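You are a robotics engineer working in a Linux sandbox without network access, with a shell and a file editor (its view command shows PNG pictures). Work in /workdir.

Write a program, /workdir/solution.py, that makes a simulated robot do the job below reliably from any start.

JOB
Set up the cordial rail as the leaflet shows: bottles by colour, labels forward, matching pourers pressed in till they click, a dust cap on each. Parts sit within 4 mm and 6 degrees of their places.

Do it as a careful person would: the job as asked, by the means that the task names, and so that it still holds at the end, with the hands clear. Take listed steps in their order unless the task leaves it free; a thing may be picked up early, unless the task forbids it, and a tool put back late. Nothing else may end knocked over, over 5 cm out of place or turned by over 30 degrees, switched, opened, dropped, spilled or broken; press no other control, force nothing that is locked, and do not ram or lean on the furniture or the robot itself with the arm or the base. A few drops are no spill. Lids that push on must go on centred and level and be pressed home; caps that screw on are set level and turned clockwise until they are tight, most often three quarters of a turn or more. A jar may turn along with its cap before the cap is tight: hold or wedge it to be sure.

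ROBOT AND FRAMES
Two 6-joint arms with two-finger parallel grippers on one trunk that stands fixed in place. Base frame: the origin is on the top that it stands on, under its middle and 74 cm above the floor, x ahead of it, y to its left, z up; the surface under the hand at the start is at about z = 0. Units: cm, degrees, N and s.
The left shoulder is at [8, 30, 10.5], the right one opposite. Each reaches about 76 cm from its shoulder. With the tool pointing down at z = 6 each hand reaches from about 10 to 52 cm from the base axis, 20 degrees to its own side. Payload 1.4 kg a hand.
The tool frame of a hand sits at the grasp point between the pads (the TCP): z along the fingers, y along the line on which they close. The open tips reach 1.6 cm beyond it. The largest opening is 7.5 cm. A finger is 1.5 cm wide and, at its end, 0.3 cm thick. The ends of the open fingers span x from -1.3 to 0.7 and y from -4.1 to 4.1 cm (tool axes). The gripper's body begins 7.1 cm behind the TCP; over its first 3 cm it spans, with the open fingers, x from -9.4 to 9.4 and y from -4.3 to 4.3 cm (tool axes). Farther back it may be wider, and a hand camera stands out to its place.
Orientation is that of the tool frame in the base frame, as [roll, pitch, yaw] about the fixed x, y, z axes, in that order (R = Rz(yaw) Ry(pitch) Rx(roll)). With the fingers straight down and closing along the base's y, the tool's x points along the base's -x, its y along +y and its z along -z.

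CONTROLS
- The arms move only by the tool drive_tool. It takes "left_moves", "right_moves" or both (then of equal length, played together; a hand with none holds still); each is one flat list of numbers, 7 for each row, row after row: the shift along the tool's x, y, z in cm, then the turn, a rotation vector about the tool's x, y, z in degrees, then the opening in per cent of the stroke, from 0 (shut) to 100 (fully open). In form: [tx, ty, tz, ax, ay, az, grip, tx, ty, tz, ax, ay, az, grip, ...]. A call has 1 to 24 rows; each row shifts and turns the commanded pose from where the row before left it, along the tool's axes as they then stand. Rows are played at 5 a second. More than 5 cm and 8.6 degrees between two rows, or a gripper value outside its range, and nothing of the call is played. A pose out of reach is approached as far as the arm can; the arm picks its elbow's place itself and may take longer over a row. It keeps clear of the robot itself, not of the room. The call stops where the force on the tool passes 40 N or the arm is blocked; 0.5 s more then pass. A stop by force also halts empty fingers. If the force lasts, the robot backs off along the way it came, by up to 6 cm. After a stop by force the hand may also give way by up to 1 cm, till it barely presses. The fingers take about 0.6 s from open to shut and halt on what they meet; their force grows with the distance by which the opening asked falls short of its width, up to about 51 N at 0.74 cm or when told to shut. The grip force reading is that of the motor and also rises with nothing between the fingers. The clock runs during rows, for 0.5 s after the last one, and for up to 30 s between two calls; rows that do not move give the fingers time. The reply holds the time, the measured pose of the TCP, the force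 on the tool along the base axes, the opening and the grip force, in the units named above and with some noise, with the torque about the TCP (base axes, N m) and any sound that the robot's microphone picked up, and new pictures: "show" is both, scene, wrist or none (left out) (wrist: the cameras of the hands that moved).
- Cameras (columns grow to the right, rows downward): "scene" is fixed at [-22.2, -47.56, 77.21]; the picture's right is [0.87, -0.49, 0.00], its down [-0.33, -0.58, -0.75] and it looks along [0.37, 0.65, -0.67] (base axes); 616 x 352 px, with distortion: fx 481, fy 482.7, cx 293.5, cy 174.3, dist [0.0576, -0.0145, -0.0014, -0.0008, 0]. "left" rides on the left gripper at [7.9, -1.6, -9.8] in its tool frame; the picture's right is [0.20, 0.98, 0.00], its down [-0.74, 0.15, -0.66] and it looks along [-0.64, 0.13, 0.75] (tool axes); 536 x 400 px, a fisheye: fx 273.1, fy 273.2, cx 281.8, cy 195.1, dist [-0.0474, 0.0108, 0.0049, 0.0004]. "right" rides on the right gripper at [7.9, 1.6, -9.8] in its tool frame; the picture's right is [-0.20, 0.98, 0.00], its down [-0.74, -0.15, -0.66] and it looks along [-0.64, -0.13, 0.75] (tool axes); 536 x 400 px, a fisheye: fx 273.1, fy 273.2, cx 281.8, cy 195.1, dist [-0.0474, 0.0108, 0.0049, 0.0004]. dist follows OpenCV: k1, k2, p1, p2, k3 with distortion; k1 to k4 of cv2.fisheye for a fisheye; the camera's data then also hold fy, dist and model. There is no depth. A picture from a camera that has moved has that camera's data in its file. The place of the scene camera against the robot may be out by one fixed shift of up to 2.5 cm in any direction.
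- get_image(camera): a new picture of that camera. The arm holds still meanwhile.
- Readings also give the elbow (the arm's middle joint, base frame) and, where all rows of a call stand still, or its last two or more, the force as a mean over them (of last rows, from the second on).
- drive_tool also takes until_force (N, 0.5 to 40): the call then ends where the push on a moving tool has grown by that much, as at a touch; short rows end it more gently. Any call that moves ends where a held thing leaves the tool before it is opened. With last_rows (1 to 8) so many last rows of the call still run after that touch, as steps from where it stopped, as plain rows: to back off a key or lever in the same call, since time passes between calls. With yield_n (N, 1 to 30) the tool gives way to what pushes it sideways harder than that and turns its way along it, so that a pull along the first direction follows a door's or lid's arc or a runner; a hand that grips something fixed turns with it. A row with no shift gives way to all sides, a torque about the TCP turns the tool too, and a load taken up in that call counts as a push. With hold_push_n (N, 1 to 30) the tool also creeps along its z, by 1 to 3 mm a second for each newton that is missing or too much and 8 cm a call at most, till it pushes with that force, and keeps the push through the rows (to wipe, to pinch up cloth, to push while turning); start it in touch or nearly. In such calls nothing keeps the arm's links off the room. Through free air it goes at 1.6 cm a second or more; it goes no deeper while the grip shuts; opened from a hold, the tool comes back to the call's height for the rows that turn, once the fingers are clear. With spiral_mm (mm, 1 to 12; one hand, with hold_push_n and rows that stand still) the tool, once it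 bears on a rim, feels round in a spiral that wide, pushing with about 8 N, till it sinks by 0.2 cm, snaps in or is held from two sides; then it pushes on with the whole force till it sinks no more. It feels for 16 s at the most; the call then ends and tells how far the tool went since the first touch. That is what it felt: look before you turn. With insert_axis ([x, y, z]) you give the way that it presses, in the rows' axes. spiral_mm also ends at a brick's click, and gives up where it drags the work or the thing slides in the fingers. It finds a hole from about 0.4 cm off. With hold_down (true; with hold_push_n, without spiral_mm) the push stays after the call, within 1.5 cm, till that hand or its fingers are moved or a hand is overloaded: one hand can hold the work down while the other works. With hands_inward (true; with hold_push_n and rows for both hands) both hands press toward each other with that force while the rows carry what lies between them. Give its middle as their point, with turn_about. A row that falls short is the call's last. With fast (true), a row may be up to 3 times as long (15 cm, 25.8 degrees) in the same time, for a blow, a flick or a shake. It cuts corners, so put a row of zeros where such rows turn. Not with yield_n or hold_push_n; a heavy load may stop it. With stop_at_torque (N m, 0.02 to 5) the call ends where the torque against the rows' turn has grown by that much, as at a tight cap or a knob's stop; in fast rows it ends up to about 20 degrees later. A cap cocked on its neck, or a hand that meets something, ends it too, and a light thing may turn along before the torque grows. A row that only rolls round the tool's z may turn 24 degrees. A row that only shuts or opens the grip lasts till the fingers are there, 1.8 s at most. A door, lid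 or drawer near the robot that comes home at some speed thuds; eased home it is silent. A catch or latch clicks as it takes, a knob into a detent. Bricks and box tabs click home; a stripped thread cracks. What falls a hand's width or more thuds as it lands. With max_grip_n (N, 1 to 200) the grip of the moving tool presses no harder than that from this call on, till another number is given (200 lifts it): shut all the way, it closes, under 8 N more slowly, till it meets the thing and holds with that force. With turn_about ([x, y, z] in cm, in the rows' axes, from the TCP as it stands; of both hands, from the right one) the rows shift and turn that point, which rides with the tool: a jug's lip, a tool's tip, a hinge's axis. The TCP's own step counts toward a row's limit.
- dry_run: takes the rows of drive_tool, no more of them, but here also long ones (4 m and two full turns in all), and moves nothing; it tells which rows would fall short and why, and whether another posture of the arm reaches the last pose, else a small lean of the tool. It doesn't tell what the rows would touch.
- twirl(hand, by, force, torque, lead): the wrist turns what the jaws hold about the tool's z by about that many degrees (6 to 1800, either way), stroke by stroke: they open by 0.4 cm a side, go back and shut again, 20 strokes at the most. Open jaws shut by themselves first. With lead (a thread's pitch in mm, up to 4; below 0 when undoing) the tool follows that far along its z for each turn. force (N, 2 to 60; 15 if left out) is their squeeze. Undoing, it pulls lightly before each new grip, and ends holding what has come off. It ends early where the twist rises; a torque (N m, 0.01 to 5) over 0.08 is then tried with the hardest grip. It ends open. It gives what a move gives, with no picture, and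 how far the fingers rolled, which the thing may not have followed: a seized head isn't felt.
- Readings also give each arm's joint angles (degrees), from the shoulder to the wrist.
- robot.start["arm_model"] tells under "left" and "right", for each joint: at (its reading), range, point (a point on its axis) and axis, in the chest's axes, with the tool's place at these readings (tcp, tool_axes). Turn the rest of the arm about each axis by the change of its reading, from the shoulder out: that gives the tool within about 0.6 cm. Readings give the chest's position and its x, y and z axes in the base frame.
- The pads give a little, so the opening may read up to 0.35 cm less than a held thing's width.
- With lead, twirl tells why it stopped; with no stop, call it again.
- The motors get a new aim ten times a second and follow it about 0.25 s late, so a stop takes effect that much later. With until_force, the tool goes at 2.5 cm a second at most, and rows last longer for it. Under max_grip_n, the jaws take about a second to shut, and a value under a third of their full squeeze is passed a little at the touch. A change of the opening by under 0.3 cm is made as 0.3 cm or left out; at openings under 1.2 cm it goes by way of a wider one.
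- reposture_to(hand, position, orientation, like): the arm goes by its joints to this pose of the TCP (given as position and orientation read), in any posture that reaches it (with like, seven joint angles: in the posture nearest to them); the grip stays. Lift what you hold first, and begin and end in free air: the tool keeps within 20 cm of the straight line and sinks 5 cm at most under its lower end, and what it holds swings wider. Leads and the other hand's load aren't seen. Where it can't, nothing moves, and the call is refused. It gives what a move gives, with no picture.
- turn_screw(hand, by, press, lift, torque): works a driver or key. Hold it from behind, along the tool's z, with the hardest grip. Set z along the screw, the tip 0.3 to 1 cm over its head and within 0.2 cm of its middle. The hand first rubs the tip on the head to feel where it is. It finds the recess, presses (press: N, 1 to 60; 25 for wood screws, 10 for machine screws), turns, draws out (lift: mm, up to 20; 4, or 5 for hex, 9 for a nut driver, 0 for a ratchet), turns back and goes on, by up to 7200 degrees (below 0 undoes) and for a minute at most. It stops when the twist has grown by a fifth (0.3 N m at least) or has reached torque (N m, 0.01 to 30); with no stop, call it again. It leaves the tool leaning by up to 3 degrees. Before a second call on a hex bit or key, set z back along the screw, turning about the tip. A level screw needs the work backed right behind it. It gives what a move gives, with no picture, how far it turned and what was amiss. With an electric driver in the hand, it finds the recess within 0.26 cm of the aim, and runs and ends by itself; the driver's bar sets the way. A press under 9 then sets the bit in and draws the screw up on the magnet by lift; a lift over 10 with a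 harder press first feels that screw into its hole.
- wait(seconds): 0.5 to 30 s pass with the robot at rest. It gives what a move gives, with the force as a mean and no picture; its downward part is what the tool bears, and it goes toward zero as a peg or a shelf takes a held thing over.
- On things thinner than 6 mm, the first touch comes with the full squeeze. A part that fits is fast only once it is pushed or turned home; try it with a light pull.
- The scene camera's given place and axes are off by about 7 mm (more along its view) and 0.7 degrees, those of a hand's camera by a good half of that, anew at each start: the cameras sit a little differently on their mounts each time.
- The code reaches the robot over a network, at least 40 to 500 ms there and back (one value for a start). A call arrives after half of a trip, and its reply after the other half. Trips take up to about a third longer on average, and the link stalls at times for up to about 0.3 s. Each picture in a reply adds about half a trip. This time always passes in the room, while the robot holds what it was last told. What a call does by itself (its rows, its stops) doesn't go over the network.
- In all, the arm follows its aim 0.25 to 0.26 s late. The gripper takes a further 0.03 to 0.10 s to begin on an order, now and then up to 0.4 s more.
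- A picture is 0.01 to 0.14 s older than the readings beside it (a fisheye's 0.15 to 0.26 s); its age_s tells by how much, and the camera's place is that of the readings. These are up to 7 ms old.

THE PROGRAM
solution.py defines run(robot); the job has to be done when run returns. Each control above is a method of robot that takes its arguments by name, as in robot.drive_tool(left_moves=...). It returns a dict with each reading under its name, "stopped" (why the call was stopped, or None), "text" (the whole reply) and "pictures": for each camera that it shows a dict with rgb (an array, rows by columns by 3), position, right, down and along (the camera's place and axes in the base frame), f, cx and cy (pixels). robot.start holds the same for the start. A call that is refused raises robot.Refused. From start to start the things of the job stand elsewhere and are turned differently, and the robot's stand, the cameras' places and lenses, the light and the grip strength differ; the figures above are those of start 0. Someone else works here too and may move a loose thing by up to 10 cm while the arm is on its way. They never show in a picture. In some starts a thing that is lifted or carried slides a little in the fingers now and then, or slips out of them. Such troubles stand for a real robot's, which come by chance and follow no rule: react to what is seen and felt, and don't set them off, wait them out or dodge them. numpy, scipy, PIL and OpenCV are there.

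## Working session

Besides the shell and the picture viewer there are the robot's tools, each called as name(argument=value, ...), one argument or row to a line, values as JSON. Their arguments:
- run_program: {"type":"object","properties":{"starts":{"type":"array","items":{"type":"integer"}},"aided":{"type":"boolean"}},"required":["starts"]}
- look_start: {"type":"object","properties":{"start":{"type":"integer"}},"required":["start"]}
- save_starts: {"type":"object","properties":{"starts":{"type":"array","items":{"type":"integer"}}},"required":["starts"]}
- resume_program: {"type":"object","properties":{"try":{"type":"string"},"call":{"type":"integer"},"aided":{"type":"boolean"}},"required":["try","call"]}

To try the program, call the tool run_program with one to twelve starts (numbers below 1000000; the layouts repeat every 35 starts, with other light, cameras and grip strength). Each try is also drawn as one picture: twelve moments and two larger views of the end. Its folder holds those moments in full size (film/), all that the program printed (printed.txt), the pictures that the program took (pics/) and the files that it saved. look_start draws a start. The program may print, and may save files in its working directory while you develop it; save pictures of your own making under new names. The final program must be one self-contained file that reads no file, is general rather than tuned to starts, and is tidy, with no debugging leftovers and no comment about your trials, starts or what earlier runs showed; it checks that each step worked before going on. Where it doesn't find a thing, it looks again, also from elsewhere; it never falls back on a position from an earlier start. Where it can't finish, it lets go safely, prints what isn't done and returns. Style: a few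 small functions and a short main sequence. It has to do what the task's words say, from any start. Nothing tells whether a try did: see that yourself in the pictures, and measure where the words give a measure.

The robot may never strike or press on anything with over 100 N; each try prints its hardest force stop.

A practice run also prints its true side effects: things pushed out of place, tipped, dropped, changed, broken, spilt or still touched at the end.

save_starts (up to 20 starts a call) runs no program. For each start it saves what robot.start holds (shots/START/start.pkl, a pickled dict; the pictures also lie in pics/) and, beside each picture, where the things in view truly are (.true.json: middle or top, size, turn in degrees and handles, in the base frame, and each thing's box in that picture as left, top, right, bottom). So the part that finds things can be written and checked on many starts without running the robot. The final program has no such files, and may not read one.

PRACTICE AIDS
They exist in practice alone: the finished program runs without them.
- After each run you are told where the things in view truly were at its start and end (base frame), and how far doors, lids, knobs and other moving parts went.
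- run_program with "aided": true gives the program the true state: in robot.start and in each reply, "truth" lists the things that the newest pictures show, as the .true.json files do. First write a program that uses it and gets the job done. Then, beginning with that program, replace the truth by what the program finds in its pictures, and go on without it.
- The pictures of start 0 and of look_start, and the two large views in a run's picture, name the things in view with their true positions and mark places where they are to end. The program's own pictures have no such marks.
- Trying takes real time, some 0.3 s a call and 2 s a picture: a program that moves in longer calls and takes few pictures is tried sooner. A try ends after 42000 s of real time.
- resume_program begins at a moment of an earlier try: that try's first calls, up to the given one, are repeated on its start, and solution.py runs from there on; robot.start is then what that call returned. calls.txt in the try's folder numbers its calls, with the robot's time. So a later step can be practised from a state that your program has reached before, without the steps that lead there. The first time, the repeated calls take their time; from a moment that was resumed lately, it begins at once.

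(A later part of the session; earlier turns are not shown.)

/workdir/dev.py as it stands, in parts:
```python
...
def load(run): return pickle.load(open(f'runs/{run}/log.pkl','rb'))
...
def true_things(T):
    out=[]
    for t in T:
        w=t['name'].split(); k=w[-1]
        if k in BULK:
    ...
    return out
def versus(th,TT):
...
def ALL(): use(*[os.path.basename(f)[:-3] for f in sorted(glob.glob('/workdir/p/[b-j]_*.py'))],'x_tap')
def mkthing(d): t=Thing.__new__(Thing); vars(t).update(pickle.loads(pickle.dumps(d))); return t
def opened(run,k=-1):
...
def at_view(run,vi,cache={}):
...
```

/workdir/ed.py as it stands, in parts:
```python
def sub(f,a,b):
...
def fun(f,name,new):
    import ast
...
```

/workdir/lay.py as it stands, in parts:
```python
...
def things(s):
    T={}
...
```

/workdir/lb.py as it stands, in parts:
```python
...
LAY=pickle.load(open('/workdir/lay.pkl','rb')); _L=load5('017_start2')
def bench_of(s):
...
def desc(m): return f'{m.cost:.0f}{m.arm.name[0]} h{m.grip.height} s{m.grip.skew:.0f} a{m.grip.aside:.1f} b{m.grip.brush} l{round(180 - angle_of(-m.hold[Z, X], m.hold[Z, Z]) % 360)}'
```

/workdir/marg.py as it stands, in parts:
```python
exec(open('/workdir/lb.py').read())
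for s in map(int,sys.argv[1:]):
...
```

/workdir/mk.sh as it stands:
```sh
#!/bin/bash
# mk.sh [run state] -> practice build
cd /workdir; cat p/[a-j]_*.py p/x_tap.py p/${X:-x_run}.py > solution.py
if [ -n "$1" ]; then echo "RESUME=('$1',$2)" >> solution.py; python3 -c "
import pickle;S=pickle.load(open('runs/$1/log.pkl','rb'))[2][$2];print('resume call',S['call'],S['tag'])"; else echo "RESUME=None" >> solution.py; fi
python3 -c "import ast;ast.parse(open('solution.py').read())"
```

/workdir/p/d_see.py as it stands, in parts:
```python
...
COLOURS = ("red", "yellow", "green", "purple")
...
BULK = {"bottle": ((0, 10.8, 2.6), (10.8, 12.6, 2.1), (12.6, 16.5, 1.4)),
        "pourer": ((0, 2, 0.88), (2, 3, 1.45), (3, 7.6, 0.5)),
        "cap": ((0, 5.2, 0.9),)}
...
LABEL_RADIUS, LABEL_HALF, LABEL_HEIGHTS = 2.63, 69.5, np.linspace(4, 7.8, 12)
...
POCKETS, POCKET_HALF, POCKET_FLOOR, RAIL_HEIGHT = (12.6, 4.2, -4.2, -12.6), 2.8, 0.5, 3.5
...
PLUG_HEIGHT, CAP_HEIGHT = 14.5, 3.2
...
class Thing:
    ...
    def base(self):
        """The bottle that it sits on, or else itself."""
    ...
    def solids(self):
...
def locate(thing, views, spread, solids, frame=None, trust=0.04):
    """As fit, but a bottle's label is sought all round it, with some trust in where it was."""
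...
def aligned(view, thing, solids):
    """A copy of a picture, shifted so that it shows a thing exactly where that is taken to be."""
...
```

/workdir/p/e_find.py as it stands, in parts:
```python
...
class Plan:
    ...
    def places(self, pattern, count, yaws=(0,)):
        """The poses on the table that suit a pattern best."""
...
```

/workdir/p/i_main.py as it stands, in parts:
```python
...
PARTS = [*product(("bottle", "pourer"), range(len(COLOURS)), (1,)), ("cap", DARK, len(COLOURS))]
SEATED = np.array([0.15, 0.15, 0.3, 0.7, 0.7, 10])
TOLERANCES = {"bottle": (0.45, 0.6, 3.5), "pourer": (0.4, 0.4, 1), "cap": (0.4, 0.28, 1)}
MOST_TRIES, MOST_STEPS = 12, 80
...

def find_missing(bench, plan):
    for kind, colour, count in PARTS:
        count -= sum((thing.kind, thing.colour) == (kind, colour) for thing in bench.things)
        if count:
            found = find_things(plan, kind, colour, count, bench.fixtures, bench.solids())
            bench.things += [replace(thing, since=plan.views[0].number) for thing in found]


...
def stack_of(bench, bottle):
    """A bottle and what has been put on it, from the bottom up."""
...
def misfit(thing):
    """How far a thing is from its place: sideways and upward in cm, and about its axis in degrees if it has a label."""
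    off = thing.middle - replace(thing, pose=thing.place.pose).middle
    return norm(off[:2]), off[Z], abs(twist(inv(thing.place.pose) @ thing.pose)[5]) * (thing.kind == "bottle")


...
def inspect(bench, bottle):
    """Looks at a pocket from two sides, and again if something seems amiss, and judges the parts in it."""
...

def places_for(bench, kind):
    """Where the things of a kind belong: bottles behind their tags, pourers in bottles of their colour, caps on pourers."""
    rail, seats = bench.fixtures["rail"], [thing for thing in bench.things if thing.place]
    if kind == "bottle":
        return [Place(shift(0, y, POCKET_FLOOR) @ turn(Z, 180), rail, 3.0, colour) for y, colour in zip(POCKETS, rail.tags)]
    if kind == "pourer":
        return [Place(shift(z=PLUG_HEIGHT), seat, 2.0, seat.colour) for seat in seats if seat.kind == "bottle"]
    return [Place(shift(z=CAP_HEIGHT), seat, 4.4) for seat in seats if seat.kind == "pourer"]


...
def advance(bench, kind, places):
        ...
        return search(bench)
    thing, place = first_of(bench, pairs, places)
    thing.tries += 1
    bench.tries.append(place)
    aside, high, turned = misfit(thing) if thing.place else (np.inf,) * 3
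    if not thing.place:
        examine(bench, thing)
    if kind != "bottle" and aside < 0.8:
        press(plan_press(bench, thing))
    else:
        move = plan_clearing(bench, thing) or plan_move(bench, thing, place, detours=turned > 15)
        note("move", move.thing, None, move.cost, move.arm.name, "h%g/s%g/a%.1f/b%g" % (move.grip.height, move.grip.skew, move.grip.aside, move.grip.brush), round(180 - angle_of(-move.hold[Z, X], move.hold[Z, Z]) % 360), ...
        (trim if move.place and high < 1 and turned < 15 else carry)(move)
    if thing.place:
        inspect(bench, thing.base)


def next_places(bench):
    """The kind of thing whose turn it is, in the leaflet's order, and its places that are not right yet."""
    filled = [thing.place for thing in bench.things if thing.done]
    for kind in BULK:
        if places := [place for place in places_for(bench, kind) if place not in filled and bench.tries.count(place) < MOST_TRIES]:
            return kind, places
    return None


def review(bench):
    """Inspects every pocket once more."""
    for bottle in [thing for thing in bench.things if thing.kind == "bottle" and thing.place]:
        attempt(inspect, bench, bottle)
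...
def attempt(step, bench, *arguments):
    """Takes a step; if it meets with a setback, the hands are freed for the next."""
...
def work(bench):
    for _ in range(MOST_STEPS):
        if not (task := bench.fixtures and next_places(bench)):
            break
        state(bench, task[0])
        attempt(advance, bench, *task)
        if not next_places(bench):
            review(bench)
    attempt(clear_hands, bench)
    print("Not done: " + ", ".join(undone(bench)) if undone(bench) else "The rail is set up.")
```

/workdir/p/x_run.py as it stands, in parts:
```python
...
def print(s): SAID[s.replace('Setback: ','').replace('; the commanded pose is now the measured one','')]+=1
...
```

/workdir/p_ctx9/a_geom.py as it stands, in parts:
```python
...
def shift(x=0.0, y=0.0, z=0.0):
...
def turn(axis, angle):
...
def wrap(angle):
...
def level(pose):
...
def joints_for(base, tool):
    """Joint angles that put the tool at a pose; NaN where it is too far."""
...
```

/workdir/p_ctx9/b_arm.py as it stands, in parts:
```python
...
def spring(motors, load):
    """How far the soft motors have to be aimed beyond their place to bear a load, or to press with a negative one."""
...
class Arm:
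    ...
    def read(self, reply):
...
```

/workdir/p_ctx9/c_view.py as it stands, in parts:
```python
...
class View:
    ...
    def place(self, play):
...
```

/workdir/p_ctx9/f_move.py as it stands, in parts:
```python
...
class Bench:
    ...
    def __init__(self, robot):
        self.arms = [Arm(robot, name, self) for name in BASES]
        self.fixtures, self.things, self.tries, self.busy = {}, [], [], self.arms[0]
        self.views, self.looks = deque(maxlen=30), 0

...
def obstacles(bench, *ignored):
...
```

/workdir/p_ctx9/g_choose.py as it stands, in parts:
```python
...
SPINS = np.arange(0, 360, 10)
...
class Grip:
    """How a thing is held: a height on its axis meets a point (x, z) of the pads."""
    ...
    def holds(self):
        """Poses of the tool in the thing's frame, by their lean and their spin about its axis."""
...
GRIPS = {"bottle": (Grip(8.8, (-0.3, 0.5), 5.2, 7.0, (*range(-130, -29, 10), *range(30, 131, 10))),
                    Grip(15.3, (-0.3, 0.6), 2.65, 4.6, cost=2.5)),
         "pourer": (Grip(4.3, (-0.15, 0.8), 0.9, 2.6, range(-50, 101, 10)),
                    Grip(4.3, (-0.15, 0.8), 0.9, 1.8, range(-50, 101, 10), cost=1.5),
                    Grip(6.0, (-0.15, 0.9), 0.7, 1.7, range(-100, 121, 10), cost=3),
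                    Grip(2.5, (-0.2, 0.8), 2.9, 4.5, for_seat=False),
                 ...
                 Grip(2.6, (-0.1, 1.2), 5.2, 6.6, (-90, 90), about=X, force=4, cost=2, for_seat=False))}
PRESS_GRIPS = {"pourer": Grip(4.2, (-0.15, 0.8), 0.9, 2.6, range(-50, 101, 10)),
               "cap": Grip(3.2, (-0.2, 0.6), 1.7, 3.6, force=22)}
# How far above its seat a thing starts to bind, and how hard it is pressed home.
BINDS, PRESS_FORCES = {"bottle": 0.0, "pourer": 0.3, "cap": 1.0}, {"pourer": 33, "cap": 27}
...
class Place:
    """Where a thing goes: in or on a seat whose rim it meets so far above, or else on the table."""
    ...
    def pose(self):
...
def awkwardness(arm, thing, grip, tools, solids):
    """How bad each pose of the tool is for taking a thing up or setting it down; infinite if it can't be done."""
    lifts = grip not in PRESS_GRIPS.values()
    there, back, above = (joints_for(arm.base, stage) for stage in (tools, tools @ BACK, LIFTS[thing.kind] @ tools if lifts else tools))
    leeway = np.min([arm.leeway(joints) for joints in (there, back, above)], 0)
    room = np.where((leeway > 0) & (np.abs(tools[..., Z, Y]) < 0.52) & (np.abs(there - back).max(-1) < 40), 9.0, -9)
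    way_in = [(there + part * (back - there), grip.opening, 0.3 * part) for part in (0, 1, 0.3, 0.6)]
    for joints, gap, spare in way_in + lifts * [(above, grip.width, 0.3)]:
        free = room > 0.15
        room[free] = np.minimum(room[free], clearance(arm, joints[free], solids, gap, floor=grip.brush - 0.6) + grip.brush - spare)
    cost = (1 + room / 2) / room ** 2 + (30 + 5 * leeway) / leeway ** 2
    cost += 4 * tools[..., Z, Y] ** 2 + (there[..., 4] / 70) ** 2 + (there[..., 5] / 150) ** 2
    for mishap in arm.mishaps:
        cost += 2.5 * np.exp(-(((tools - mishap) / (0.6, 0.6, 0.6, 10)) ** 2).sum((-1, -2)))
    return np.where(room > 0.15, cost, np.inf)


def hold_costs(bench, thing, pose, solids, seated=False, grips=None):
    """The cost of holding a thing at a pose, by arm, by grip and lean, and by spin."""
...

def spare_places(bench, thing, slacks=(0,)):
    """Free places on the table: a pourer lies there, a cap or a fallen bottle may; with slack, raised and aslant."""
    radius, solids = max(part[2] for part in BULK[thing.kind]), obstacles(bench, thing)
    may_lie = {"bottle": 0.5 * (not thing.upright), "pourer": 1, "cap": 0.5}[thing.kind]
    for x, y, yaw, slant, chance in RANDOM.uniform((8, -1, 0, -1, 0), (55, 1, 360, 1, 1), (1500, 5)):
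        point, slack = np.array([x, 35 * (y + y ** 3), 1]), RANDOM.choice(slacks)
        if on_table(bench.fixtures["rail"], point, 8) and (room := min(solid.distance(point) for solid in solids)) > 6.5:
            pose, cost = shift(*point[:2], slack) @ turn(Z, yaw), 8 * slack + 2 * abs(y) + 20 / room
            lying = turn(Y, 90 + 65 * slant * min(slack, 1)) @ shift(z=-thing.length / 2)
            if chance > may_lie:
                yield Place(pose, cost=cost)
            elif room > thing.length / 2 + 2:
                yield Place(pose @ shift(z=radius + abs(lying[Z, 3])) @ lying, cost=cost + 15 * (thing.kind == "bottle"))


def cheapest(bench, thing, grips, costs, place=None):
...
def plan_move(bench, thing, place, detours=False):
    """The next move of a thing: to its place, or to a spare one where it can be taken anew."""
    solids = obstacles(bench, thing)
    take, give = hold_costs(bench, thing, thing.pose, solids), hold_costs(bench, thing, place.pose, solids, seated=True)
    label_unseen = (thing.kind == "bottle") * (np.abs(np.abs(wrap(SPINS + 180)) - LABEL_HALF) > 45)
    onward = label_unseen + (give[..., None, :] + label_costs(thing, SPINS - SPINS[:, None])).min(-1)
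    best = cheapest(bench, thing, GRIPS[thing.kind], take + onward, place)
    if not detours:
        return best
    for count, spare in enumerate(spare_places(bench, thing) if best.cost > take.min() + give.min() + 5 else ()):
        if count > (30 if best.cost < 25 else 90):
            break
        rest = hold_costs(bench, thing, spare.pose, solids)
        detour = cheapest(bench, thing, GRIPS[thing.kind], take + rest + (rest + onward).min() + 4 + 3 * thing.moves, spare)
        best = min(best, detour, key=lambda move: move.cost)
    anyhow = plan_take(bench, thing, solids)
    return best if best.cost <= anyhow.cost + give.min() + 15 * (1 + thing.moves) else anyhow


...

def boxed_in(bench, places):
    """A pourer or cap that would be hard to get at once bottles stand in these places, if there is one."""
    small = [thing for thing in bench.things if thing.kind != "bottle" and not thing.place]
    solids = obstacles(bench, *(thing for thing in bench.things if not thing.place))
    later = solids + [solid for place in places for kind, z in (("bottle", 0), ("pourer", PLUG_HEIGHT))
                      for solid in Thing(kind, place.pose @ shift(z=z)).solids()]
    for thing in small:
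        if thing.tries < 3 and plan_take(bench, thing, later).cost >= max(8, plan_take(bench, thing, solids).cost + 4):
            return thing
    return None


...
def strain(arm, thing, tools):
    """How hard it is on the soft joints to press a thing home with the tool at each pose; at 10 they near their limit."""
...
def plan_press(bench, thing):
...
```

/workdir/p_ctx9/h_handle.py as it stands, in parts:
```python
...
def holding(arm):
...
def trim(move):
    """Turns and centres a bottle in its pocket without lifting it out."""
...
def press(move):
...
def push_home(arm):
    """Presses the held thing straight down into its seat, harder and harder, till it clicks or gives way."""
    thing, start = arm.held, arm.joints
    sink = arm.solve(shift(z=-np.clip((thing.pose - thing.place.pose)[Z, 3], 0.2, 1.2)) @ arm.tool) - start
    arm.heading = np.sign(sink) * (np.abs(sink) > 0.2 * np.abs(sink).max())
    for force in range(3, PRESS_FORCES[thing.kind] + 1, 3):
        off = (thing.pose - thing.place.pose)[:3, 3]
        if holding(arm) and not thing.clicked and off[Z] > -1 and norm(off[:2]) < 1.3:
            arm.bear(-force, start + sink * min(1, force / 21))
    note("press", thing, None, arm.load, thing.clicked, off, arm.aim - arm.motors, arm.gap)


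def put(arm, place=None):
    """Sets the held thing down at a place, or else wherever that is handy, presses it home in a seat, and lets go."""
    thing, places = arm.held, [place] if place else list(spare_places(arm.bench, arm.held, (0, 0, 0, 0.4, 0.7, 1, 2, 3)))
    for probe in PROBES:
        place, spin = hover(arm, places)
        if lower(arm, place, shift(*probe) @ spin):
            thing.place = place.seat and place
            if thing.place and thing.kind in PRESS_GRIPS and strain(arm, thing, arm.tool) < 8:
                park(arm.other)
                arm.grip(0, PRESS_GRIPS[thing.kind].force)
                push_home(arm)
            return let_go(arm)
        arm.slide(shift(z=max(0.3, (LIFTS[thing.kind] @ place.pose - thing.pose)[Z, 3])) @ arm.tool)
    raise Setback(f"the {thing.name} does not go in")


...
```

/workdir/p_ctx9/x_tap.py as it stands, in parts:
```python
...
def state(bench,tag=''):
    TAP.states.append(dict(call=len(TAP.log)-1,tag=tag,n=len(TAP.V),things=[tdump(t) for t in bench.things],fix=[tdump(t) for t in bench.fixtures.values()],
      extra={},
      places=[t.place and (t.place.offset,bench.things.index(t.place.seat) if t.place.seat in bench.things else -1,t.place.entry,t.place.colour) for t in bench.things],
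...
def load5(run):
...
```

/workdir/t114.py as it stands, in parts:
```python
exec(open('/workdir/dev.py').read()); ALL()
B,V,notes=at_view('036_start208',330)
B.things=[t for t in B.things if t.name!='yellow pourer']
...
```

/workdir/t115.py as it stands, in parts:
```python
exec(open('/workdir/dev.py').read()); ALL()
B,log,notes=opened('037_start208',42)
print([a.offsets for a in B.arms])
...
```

```bash
cd /workdir && python3 lead.py 036_start208 1351 1352 | cut -c1-150; cat > t116.py <<'EOF'
exec(open('/workdir/lb.py').read())
def costs(B,y,kind,z,upto):
    rail=B.fixtures['rail']; st=lambda y,kinds:[s for k,z in (('bottle',0),('pourer',14.5),('cap',17.7))[:kinds] for s in Thing(k,level(rail.pose@shift(0,y,.5+z))).solids()]
    S=obstacles(B,*B.things)+st(y,list(BULK).index(kind))+[s for o in POCKETS if o!=y for s in st(o,upto)]
    t=Thing(kind,level(rail.pose@shift(0,y,.5+z))); c=hold_costs(B,t,t.pose,S,seated=True); m=cheapest(B,t,GRIPS[kind],c)
    return m,np.isfinite(c).sum(),joints_for(m.arm.base,t.pose@m.hold)
for run in ('036_start208','037_start208'):
    B,log,notes=opened(run,1)
    for kind,z in (('pourer',14.5),('cap',17.7)):
        for upto in (0,1,2):
            m,n,J=costs(B,POCKETS[3],kind,z,upto); print(run,kind,upto,desc(m),n,J.round(),spring(J,-24).round())
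for s in sorted(LAY):
    B=bench_of(s); C=[costs(B,y,'cap',17.7,2)[0].cost for y in POCKETS]
    if max(C)>5: print(s,np.round(C))
EOF
OMP_NUM_THREADS=1 python3 t116.py
```

```text
1351 l [-68.8  65.5  33.3 -10.5  62.8   1.2] lead [ 0.1  8.1  4.7 15.9  0.7 -0.2] [1.4, -1.7, 18.0] [-0.11, 0.12, 0.01] 0.87
1352 l [-68.8  66.   32.7  -9.8  62.9   1.2] lead [ 0.1  9.4  6.4 17.8  0.4 -0.2] [0.4, -3.6, 22.4] [-0.01, 0.2, -0.12] 0.87
036_start208 pourer 0 3l h4.3 s0 a0.0 b0.0 l80 37 [-77.  45.  62.  -6.  23.   4.] [ 0. 11.  8. 30. -2. -0.]
036_start208 pourer 1 infl h4.3 s0 a0.0 b0.0 l-50 0 [-69.  nan  nan  nan  46. -60.] [nan nan nan nan nan nan]
036_start208 pourer 2 infl h4.3 s0 a0.0 b0.0 l-50 0 [-69.  nan  nan  nan  46. -60.] [nan nan nan nan nan nan]
036_start208 cap 0 4l h3.7 s0 a0.0 b0.0 l90 27 [-76.  42.  71. -23.  24.  -0.] [ 0. 11.  8. 31. -0. -0.]
036_start208 cap 1 7l h3.7 s0 a0.0 b0.0 l90 2 [-71.  53.  52. -15.  49.  -0.] [ 0. 11.  7. 25.  0.  0.]
036_start208 cap 2 infl h3.7 s0 a0.0 b0.0 l-130 0 [-73.  nan  nan  nan  47.  65.] [nan nan nan nan nan nan]
037_start208 pourer 0 3l h4.3 s0 a0.0 b0.0 l80 37 [-76.  46.  60.  -5.  23.   4.] [ 0. 11.  8. 30. -2.  0.]
037_start208 pourer 1 48l h6.0 s0 a0.0 b0.0 l80 1 [-74.  51.  46.   5.  35.   7.] [ 0. 11.  8. 27. -3.  0.]
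037_start208 pourer 2 infl h4.3 s0 a0.0 b0.0 l-50 0 [-69.  nan  nan  nan  46. -60.] [nan nan nan nan nan nan]
037_start208 cap 0 4l h3.7 s0 a0.0 b0.0 l90 23 [-76.  43.  69. -22.  24.  -0.] [ 0. 11.  8. 31. -0.  0.]
037_start208 cap 1 11l h3.7 s0 a0.0 b0.0 l90 1 [-71.  54.  49. -13.  49.  -0.] [ 0. 11.  7. 25.  0.  0.]
037_start208 cap 2 infl h3.7 s0 a0.0 b0.0 l-130 0 [-73.  nan  nan  nan  47.  65.] [nan nan nan nan nan nan]
0 [11.  4.  3.  3.]
33 [ 3.  3.  4. inf]
```

```bash
cd /workdir && cat > t117.py <<'EOF'
exec(open('/workdir/dev.py').read()); ALL()
R=[]
for f in sorted(glob.glob('runs/03[067]*/log.pkl')):
    run=f[5:-8]; log,notes,S,V,_=load5(run)
    for c,tag,d,vi,a in notes:
        if tag=='inspect' and d['kind']=='cap' and V[vi]['truth']:
            u,e,an=versus(mkthing(d),true_things(V[vi]['truth'])); R.append((u.t['centre'][2],a[1][1],a[0],u.t['tilt'],run,vi))
A=np.array([r[:4] for r in R]); ok=A[:,0]<=20.95
print(ok.sum(),'home: measured',np.percentile(A[ok,1],(0,1,50,99,100)),'share',np.percentile(A[ok,2],(0,1,10,50)))
for r in sorted(R):
    if r[0]>20.95: print(*map(fm,r))
EOF
OMP_NUM_THREADS=1 python3 t117.py | head -40
```

```text
214 home: measured [-0.33 -0.3   0.05  0.13  0.14] share [0.6  0.62 0.71 0.79]
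21.80 0.32 0.56 2 037_start208 451
21.80 0.37 0.56 2 037_start208 453
21.80 0.42 0.49 2 030_start24 307
21.80 0.47 0.56 3 030_start30 284
21.80 0.48 0.51 6 037_start315 432
21.80 0.50 0.50 2 030_start24 305
21.80 0.50 0.55 6 037_start315 434
21.80 0.56 0.59 3 030_start30 286
21.80 0.56 0.58 3 030_start26 327
21.80 0.57 0.54 0 036_start270 277
21.80 0.61 0.57 1 036_start276 244
21.80 0.61 0.65 2 036_start215 328
21.80 0.62 0.65 2 037_start110 273
21.80 0.64 0.65 2 030_start26 294
21.80 0.65 0.54 5 036_start276 296
21.80 0.66 0.66 2 037_start110 271
21.80 0.66 0.66 3 037_start326 275
21.80 0.67 0.68 1 037_start322 314
21.80 0.68 0.56 6 030_start23 287
21.80 0.68 0.58 6 037_start318 286
21.80 0.69 0.62 6 037_start318 288
21.80 0.69 0.69 1 037_start322 312
21.80 0.70 0.57 5 036_start276 298
21.80 0.71 0.62 6 030_start23 289
21.80 0.72 0.66 2 037_start318 260
21.80 0.72 0.61 1 037_start208 414
21.80 0.72 0.64 4 037_start110 361
21.80 0.73 0.67 4 037_start110 363
21.80 0.75 0.62 2 030_start25 249
21.80 0.75 0.70 2 037_start327 277
21.80 0.75 0.69 2 037_start327 279
21.80 0.77 0.69 1 030_start28 317
21.80 0.77 0.63 4 037_start318 236
21.80 0.81 0.59 5 036_start255 246
21.80 0.82 0.64 1 030_start28 319
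21.80 0.82 0.58 2 030_start26 296
21.80 0.85 0.62 1 036_start276 246
21.80 0.88 0.65 0 036_start270 279
21.80 0.89 0.65 5 036_start255 248
```

```bash
cd /workdir && cat > t118.py <<'EOF'
exec(open('/workdir/dev.py').read()); ALL()
R=[]
for run in map(os.path.basename,sys.argv[1:]):
    log,notes,S,V,_=load5(run)
    for i,(c,tag,d,vi,a) in enumerate(notes):
        if tag=='inspect' and d['kind']=='cap' and V[vi]['truth']:
            u,e,an=versus(mkthing(d),true_things(V[vi]['truth']))
            B,W,_=at_view(run,vi); p=mkthing(notes[i-1][2]); bt=mkthing(notes[i-2][2])
            P=[t for t in B.things if t.name==p.name][0]; P.pose=p.pose; P.base.pose=bt.pose
            B.things=[t for t in B.things if not(t.kind=='cap' and (not t.place or t.place.seat is P))]
            views=[aligned(v,P,B.solids(P)) for v in W[vi-1:vi+1]]; home=level(P.pose@shift(z=CAP_HEIGHT)); out=[]
            for up,sp in ((0,.3),(.5,.4),(1,.3)):
                t=Thing('cap',home@shift(z=up)); sh=locate(t,views,(0.15, 0.15, sp, 0.7, 0.7, 10),B.solids()).mean(); out+=[(t.pose-home)[2,3],sh]
            R.append((u.t['centre'][2],*out))
A=np.array(R); ok=A[:,0]<=20.95
print(ok.sum(),(~ok).sum()); print(np.percentile(A[ok],(0,50,100),axis=0)); print(np.percentile(A[~ok],(0,50,100),axis=0))
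EOF
export OMP_NUM_THREADS=1; (timeout 570 python3 t118.py runs/037* > tmp/a.txt 2>&1 &  timeout 570 python3 t118.py runs/030* runs/036_start2[157]* > tmp/b.txt 2>&1; wait); cat tmp/a.txt tmp/b.txt
```

```text
(no output)
```

```bash
cd /workdir && sed -i 's/            B,W,_=at_view(run,vi);/            if u.t["centre"][2]<21 and vi%4: continue\n            B,W,_=at_view(run,vi);/; s/            R.append((u.t\[.centre.\]\[2\],\*out))/            R.append((u.t["centre"][2],*out)); print(np.array(R[-1]),flush=True)/' t118.py; export OMP_NUM_THREADS=1; free -m | head -2; time (timeout 200 python3 t118.py runs/037_start208 runs/037_start315 runs/030_start24 2>&1 | head -40)
```

```text
               total        used        free      shared  buff/cache   available
Mem:            3984         284        3795          13          58        3700
[21.8   0.73  0.61  1.04  0.73  1.04  0.73]
[21.8   0.64  0.61  1.03  0.85  1.03  0.85]
[21.8   0.32  0.56  0.98  0.76  0.99  0.76]
[21.8   0.39  0.56  0.99  0.87  0.99  0.87]
[21.9   0.87  0.59  1.09  0.77  1.1   0.77]
[21.9   0.84  0.65  1.1   0.77  1.1   0.78]
[20.9   0.07  0.73  0.07  0.73  0.57  0.52]
[20.8   0.08  0.69  0.08  0.7   0.25  0.58]
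[21.9   0.77  0.68  1.06  0.83  1.06  0.84]
[21.9   0.66  0.59  1.09  0.91  1.09  0.91]
[20.8  -0.02  0.81 -0.02  0.8   0.44  0.57]
[21.9   0.74  0.61  1.07  0.82  1.08  0.82]
[21.9   0.55  0.58  1.08  0.81  1.08  0.81]
[20.8  -0.3   0.73  0.06  0.7   0.65  0.53]
[21.8   0.49  0.51  1.07  0.83  1.07  0.82]
[21.8   0.47  0.5   1.09  0.85  1.09  0.86]
[21.8   0.47  0.49  1.12  0.79  1.12  0.79]
[21.8   0.44  0.49  1.11  0.79  1.11  0.79]
[20.8   0.06  0.83  0.07  0.84  0.63  0.53]
5 14
[[20.8  -0.3   0.69 -0.02  0.7   0.25  0.52]
 [20.8   0.06  0.73  0.07  0.73  0.57  0.53]
 [20.9   0.08  0.83  0.08  0.84  0.65  0.58]]
[[21.8   0.32  0.49  0.98  0.73  0.99  0.73]
 [21.8   0.59  0.58  1.08  0.81  1.08  0.81]
 [21.9   0.87  0.68  1.12  0.91  1.12  0.91]]
real	0m8.293s
user	0m7.599s
sys	0m0.564s
```

```bash
cd /workdir && cat > e5.py <<'EOF'
from ed import *
# judge from halfway up
sub('i_main','replace(thing, pose=thing.place.pose)\n    share','replace(thing, pose=thing.place.pose @ shift(z=BINDS[thing.kind] / 2))\n    share')
sub('i_main','SEATED = np.array([0.15, 0.15, 0.3, 0.7, 0.7, 10])','SEATED = (0.15, 0.15, 0.4, 0.7, 0.7, 10)')
sub('i_main','"cap": (0.4, 0.28, 1)','"cap": (0.4, 0.3, 1)')
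# press limit
sub('h_handle','''        if holding(arm) and not thing.clicked and off[Z] > -1 and norm(off[:2]) < 1.3:''','''        enough = thing.clicked or (thing.kind == "cap" and np.abs(arm.aim - arm.motors).max() > 18.5)
        if holding(arm) and not enough and off[Z] > -1 and norm(off[:2]) < 1.3:''')
# grips in the seat
sub('g_choose','''PRESS_GRIPS = {"pourer": Grip(4.2, (-0.15, 0.8), 0.9, 2.6, range(-50, 101, 10)),
               "cap": Grip(3.2, (-0.2, 0.6), 1.7, 3.6, force=22)}''','''SEAT_GRIPS = {"bottle": Grip(14.8, (-0.2, 0.8), 2.7, 4.6, range(40, 111, 10)),
              "pourer": Grip(4.2, (-0.15, 0.8), 0.9, 2.6, range(-50, 101, 10)),
              "cap": Grip(3.2, (-0.2, 0.6), 1.7, 3.6, force=22)}''')
sub('g_choose','lifts = grip not in PRESS_GRIPS.values()','lifts = grip not in SEAT_GRIPS.values()')
fun('g_choose','plan_press','''
def plan_in_seat(bench, thing):
    """The hold for pressing or turning a thing where it sits."""
    grip = SEAT_GRIPS[thing.kind]
    tools, blind = level(thing.pose) @ grip.holds(), np.array(grip.leans)[:, None] < 0
    costs = [awkwardness(arm, thing, grip, tools, obstacles(bench, thing)) + strain(arm, thing, tools) + 9 * blind for arm in bench.arms]
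    return cheapest(bench, thing, [grip], np.add(costs, label_unseen(thing)), thing.place)
''')
sub('g_choose','''    label_unseen = (thing.kind == "bottle") * (np.abs(np.abs(wrap(SPINS + 180)) - LABEL_HALF) > 45)
    onward = label_unseen + ''','''    onward = label_unseen(thing) + ''')
sub('g_choose','''def spare_places(''','''def label_unseen(thing):
    """For each spin of a hold, whether the hand's camera would see no edge of the thing's label."""
    return (thing.kind == "bottle") * (np.abs(np.abs(wrap(SPINS + 180)) - LABEL_HALF) > 45)


def spare_places(''')
sub('h_handle','thing.kind in PRESS_GRIPS and','thing.kind in PRESS_FORCES and')
sub('h_handle','arm.grip(0, PRESS_GRIPS[thing.kind].force)','arm.grip(0, SEAT_GRIPS[thing.kind].force)')
sub('i_main','''        press(plan_press(bench, thing))
    else:''','''        press(plan_in_seat(bench, thing))
    elif len(stack_of(bench, thing)) > 1:
        trim(plan_in_seat(bench, thing))
    else:''')
sub('i_main','''    if thing.place:
        inspect(bench, thing.base)

''','''
''')
fun('i_main','review','''
def review(bench, places):
    """Inspects the pockets in which one of these places is filled."""
    for thing in bench.things:
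        if thing.place in places:
            attempt(inspect, bench, thing.base)
''')
fun('i_main','places_for','''
def places_for(bench, kind, colours=range(len(COLOURS))):
    """Where the things of a kind belong: bottles behind their tags, pourers in bottles of their colour, caps on pourers."""
    rail, seats = bench.fixtures["rail"], [thing for thing in bench.things if thing.place and thing.colour in colours]
    if kind == "bottle":
        return [Place(shift(0, POCKETS[rail.tags.index(colour)], POCKET_FLOOR) @ turn(Z, 180), rail, 3.0, colour) for colour in colours]
    if kind == "pourer":
        return [Place(shift(z=PLUG_HEIGHT), seat, 2.0, seat.colour) for seat in seats if seat.kind == "bottle"]
    return [Place(shift(z=CAP_HEIGHT), seat, 4.4) for seat in seats if seat.kind == "pourer"]
''')
fun('i_main','next_places','''
def next_places(bench):
    """The kind of thing whose turn it is in the leaflet's order, and its places that are not right yet.

    A pocket that its neighbours would put out of reach is finished before the others are begun.
    """
    filled = [thing.place for thing in bench.things if thing.done]
    for colours, kind in product((bench.cramped, range(len(COLOURS))), BULK):
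        if places := [place for place in places_for(bench, kind, colours) if place not in filled and bench.tries.count(place) < MOST_TRIES]:
            return kind, places
    return None
''')
sub('i_main','''        attempt(advance, bench, *task)
        if not next_places(bench):
            review(bench)
''','''        kind, places = task
        attempt(advance, bench, kind, places)
        review(bench, places)
        if not next_places(bench):
            review(bench, places_for(bench, "bottle"))
''')
sub('i_main','''    find_missing(bench, plan)
    if len(''','''    bench.cramped = cramped(bench, places_for(bench, "bottle"))
    find_missing(bench, plan)
    if len(''')
sub('f_move','self.fixtures, self.things, self.tries, self.busy = {}, [], [], self.arms[0]','self.fixtures, self.things, self.cramped, self.tries, self.busy = {}, [], [], [], self.arms[0]')
sub('g_choose','''def boxed_in(''','''def plugged_bottles(places):
    """The solids of bottles with their pourers in these places."""
    return [solid for place, (kind, z) in product(places, (("bottle", 0), ("pourer", PLUG_HEIGHT)))
            for solid in Thing(kind, place.pose @ shift(z=z)).solids()]


def cramped(bench, pockets):
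    """The colours of the pockets where no hand could put a cap on once all bottles have their pourers."""
    solids = obstacles(bench) + plugged_bottles(pockets)
    caps = [Thing("cap", pocket.pose @ shift(z=PLUG_HEIGHT + CAP_HEIGHT), pocket.colour) for pocket in pockets]
    return [cap.colour for cap in caps if hold_costs(bench, cap, cap.pose, solids, seated=True).min() > 25]


def boxed_in(''')
sub('g_choose','''    later = solids + [solid for place in places for kind, z in (("bottle", 0), ("pourer", PLUG_HEIGHT))
                      for solid in Thing(kind, place.pose @ shift(z=z)).solids()]
''','''    later = solids + plugged_bottles(places)
''')
sub('x_tap','extra={},',"extra={'cramped':bench.cramped},")
EOF
python3 e5.py; grep -n "PRESS_GRIPS\|plan_press" p/*.py; cat > t119.py <<'EOF'
exec(open('/workdir/lb.py').read())
for s in sorted(LAY):
    B=bench_of(s); B.things=[]; P=places_for(B,'bottle'); c=cramped(B,P)
    for kind in BULK: B.things+=[Thing(kind,p.pose,p.colour,place=p) for p in places_for(B,kind)]
    print(s,c,' | '.join(desc(plan_in_seat(B,t)).replace(' h14.8 s0 a0.0 b0.0','') for t in B.things[:4]))
EOF
OMP_NUM_THREADS=1 python3 t119.py
```

```text
p/x_caps.py:5:            PUSHES['cap'].force=24; move=plan_press(bench,thing); arm=move.arm; reach_for(move)
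0 [] 13l l40 | 24l l40 | 3r l60 | 2r l80
1 [] 3l l70 | 2r l90 | 2r l90 | 2r l80
2 [] 2r l90 | 2r l90 | 2r l80 | 2l l90
3 [] 2l l90 | 2l l80 | 2l l80 | 2r l80
4 [] 2r l90 | 2l l80 | 2l l90 | 2l l90
5 [] 2l l90 | 2l l80 | 2l l80 | 2r l80
6 [] 2r l90 | 2r l90 | 2r l80 | 2l l90
7 [] 2r l90 | 2r l90 | 2l l90 | 2l l90
8 [] 2r l90 | 2r l90 | 2r l80 | 2l l90
9 [] 2l l80 | 2l l80 | 2l l80 | 2r l70
10 [] 2l l90 | 2l l90 | 2l l90 | 2r l70
11 [] 2l l90 | 2l l80 | 2l l80 | 2r l80
12 [] 2r l90 | 2l l80 | 2l l90 | 2l l90
13 [] 2r l90 | 2l l80 | 2l l90 | 2l l90
14 [] 2l l90 | 2l l80 | 2l l80 | 2r l80
15 [] 2l l90 | 2l l80 | 2l l80 | 2r l80
16 [] 2l l90 | 2l l80 | 2l l80 | 2r l80
17 [] 2r l90 | 2l l80 | 2l l90 | 2l l90
18 [] 2r l90 | 2l l80 | 2l l90 | 2l l90
19 [] 4l l60 | 3r l60 | 2r l80 | 2r l80
20 [] 2r l90 | 2r l90 | 2r l90 | 2r l80
21 [] 2l l90 | 2l l80 | 2l l80 | 2r l80
22 [] 2r l90 | 2l l80 | 2l l90 | 2l l90
23 [] 2l l90 | 2l l90 | 2l l90 | 2r l70
24 [] 2r l90 | 2r l90 | 2r l80 | 2l l90
25 [] 2l l80 | 2l l90 | 2l l90 | 2l l90
26 [] 2l l90 | 2l l80 | 2l l80 | 2r l80
27 [] 2r l90 | 2l l80 | 2l l90 | 2l l90
28 [] 2r l90 | 2r l90 | 2r l80 | 2l l90
29 [] 3l l70 | 2r l90 | 2r l90 | 2r l90
30 [] 4l l40 | 5l l50 | 2r l90 | 2r l90
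31 [] 4l l60 | 4l l50 | 3r l60 | 2r l90
32 [] 2r l90 | 2r l90 | 2r l90 | 2r l90
33 [3] 2l l80 | 3l l60 | infl l40 | infl l40
34 [] 2r l90 | 2r l90 | 2r l90 | 2r l80
```

```bash
cd /workdir && ./mk.sh 037_start315 35
```

```text
resume call 2080 bottle
```

resume_program(
  try="037_start315",
  call=2080,
  aided=true,
)

```text
start 315: the program ran to its end; ended at 4669 s after 99 calls; force stops 0; side effects: none; picture: runs/038_start315/film.png
truly, at the start (base frame, cm): cherry cordial bottle middle [23.0, 60.1, 8.3], turned 82.0 degrees; black dust cap middle [6.5, 14.3, 2.6], turned 86.0 degrees; lemon cordial bottle middle [7.3, 50.7, 8.3], turned -171.0 degrees; black dust cap middle [15.3, -11.4, 3.4], turned 71.0 degrees; mint cordial bottle middle [8.7, 59.5, 8.3], turned -173.0 degrees; black dust cap middle [1.1, 16.3, 2.6], turned 75.0 degrees; violet cordial bottle middle [30.8, 54.1, 8.3], turned 99.0 degrees; black dust cap middle [9.2, -12.3, 3.4], turned -91.0 degrees; red pourer middle [20.4, -6.6, 4.8], turned -91.0 degrees; yellow pourer middle [26.6, 0.5, 1.5], turned 69.0 degrees; green pourer middle [20.2, -12.6, 4.8], turned -91.0 degrees; purple pourer middle [36.1, -7.1, 1.5], turned 75.0 degrees; leaflet middle [45.2, 20.3, 13.3], turned -84.0 degrees; pourer holder middle [17.8, -9.5, 1.5], turned -91.0 degrees
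truly, at the end (base frame, cm): cherry cordial bottle middle [21.1, 37.7, 8.8], turned -92.0 degrees; black dust cap middle [21.1, 20.8, 20.8], turned 28.0 degrees; lemon cordial bottle middle [20.9, 29.2, 8.8], turned -90.0 degrees; black dust cap middle [21.0, 37.7, 20.9], turned 132.0 degrees; mint cordial bottle middle [21.1, 20.7, 8.8], turned -92.0 degrees; black dust cap middle [21.1, 12.4, 20.8], turned 68.0 degrees; violet cordial bottle middle [21.1, 12.4, 8.8], turned -90.0 degrees; black dust cap middle [20.9, 29.2, 20.8], turned 115.0 degrees; red pourer middle [21.1, 37.7, 18.8], turned 4.0 degrees; yellow pourer middle [20.9, 29.2, 18.8], turned -156.0 degrees; green pourer middle [21.1, 20.7, 18.8], turned -119.0 degrees; purple pourer middle [21.1, 12.4, 18.8], turned -93.0 degrees
the left arm fell short | The rail is set up.
```

```bash
cd /workdir && cat short.py; export OMP_NUM_THREADS=1; python3 short.py 037_start110 037_start208 037_start315 2>&1 | cut -c1-260 | head -30; python3 - <<'EOF'
import pickle
log=pickle.load(open('/workdir/runs/038_start315/log.pkl','rb'))[0]
for i,(n,k,r) in enumerate(log):
    if 'out of reach' in r.get('text',''): print(i,[l for l in r['text'].split('\n') if 'reach' in l][0][:300])
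EOF
```

```text
exec(open('/workdir/dev.py').read()); ALL()
for run in sys.argv[1:]:
    log=load5(run)[0]
    for i,(n,k,r) in enumerate(log):
        if n=='drive_tool' and (r['stopped'] or 'out of reach' in r['text']):
            h='left' if 'left_moves' in k else 'right'
            print(run,i,h,r[h+'_joint angles'],r[h+'_position'],[l[:260] for l in r['text'].split('\n') if 'out of reach' in l or 'stopped in' in l])
037_start110 1192 right [130.0, -15.6, 0.0, 137.5, 51.7, 111.1, -97.9] [-0.36, -6.8, 6.91] ["right hand out of reach, approached as far as the arm can: row 3 (row 3: the arm would meet the robot's body; short by 0.5 cm and 0.0 degrees)"]
037_start110 1343 right [129.9, -15.4, 0.0, 137.5, 51.4, 111.1, -97.7] [-0.33, -6.7, 6.89] ["right hand out of reach, approached as far as the arm can: row 4 (row 4: the arm would meet the robot's body; short by 0.7 cm and 0.0 degrees)"]
037_start110 1364 right [129.1, -23.7, 0.0, 144.8, 44.4, 111.2, -98.5] [0.29, -7.02, 6.67] ["right hand out of reach, approached as far as the arm can: row 4 (row 4: the arm would meet the robot's body; short by 0.8 cm and 0.0 degrees)"]
037_start110 1390 left [93.8, 35.8, 0.0, 67.9, 78.1, 81.7, -41.4] [3.92, -8.52, 7.77] ['left hand out of reach, approached as far as the arm can: row 7 (row 7: the arm would meet the other arm; short by 0.7 cm and 1.0 degrees)']
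037_start208 639 left [88.1, 39.9, 0.0, 44.4, 41.4, 121.3, 21.3] [15.23, -28.25, 22.69] ['left hand out of reach, approached as far as the arm can: row 23 (row 23: the arm would meet the other arm; short by 0.4 cm and 0.0 degrees)']
037_start208 694 left [88.3, 39.4, 0.0, 46.3, 39.8, 122.7, 20.4] [15.45, -28.16, 22.47] ['left hand out of reach, approached as far as the arm can: row 24 (row 24: the arm would meet the other arm; short by 0.5 cm and 0.0 degrees)']
037_start208 827 left [68.5, 44.3, 0.0, 70.9, 7.6, 35.3, -31.9] [16.23, -29.4, 11.01] ['left hand out of reach, approached as far as the arm can: row 1 (row 1: the arm would meet the other arm; short by 0.4 cm and 0.0 degrees)']
037_start208 843 left [68.5, 44.9, 0.0, 71.1, 6.9, 35.9, -31.2] [16.39, -29.55, 10.43] ['left hand out of reach, approached as far as the arm can: row 2 (row 2: the arm would meet the other arm; short by 0.3 cm and 0.0 degrees)']
037_start208 887 left [68.8, 44.1, 0.0, 73.1, 6.5, 36.3, -31.5] [16.04, -29.09, 9.89] ['left hand out of reach, approached as far as the arm can: row 1 (row 1: the arm would meet the other arm; short by 1.1 cm and 1.0 degrees)']
037_start208 1511 left [57.6, -12.8, 0.0, 65.6, 74.7, 145.0, 13.6] [29.62, 17.13, 41.6] ['stopped in row 11 (left hand): the held thing left the tool; the commanded pose is now the measured one']
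037_start208 1609 left [95.1, 24.5, 0.0, 81.1, 21.0, 152.5, 35.6] [15.1, -20.94, 20.49] ['left hand out of reach, approached as far as the arm can: row 1 (row 1: the arm would meet the other arm; short by 0.5 cm and 1.0 degrees)']
037_start208 1615 left [93.6, 37.4, 0.0, 35.7, 75.9, 133.5, 50.0] [11.95, -18.97, 24.23] ['left hand out of reach, approached as far as the arm can: row 10 (row 10: the arm would meet the other arm; short by 0.6 cm and 1.0 degrees)']
037_start208 1677 right [-22.5, -1.1, 0.0, 89.7, 69.8, 90.0, -4.8] [34.14, -42.08, 19.52] ['stopped in row 7 (right hand): the held thing left the tool; the commanded pose is now the measured one']
037_start208 2010 right [-47.4, 18.1, 0.0, 95.2, 67.2, 90.4, 55.3] [30.47, -51.43, 7.37] ['stopped in row 11 (right hand): the held thing left the tool; the commanded pose is now the measured one']
037_start315 659 right [24.1, 10.6, 0.0, 76.8, 52.1, 123.6, 35.8] [48.23, -18.83, 23.99] ['stopped in row 6 (right hand): the held thing left the tool; the commanded pose is now the measured one']
037_start315 1152 right [86.8, 38.7, 0.0, 40.0, 55.4, 133.8, 32.4] [18.79, 23.27, 24.46] ['right hand out of reach, approached as far as the arm can: row 13 (row 13: the arm would meet the other arm; short by 1.5 cm and 1.0 degrees)']
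037_start315 1346 left [83.2, 7.0, 0.0, 107.7, 27.5, 81.6, -8.4] [9.1, -11.15, 10.32] ['stopped in row 10 (left hand): the held thing left the tool; the commanded pose is now the measured one']
037_start315 1969 right [80.8, 45.6, 0.0, 39.5, 45.5, 120.3, 21.3] [22.42, 27.36, 19.31] ['stopped in row 4 (right hand): the arm was blocked; the commanded pose is now the measured one']
037_start315 2002 right [81.0, 47.1, 0.0, 34.5, 47.9, 122.2, 22.5] [22.57, 27.51, 20.63] ['stopped in row 4 (right hand): the arm was blocked; the commanded pose is now the measured one']
037_start315 2028 left [5.7, -47.4, 0.0, 116.9, 72.3, 93.7, 4.7] [20.81, 29.27, 20.98] ['left hand out of reach, approached as far as the arm can: row 4 (row 4: joint 4 at its end (1 is at the shoulder); short by 0.4 cm and 1.0 degrees)']
42 left hand out of reach, approached as far as the arm can: row 1 (row 1: the arm would meet the robot's body; short by 0.4 cm and 1.0 degrees)
```

```bash
cd /workdir && ./mk.sh
```

```text
(no output)
```

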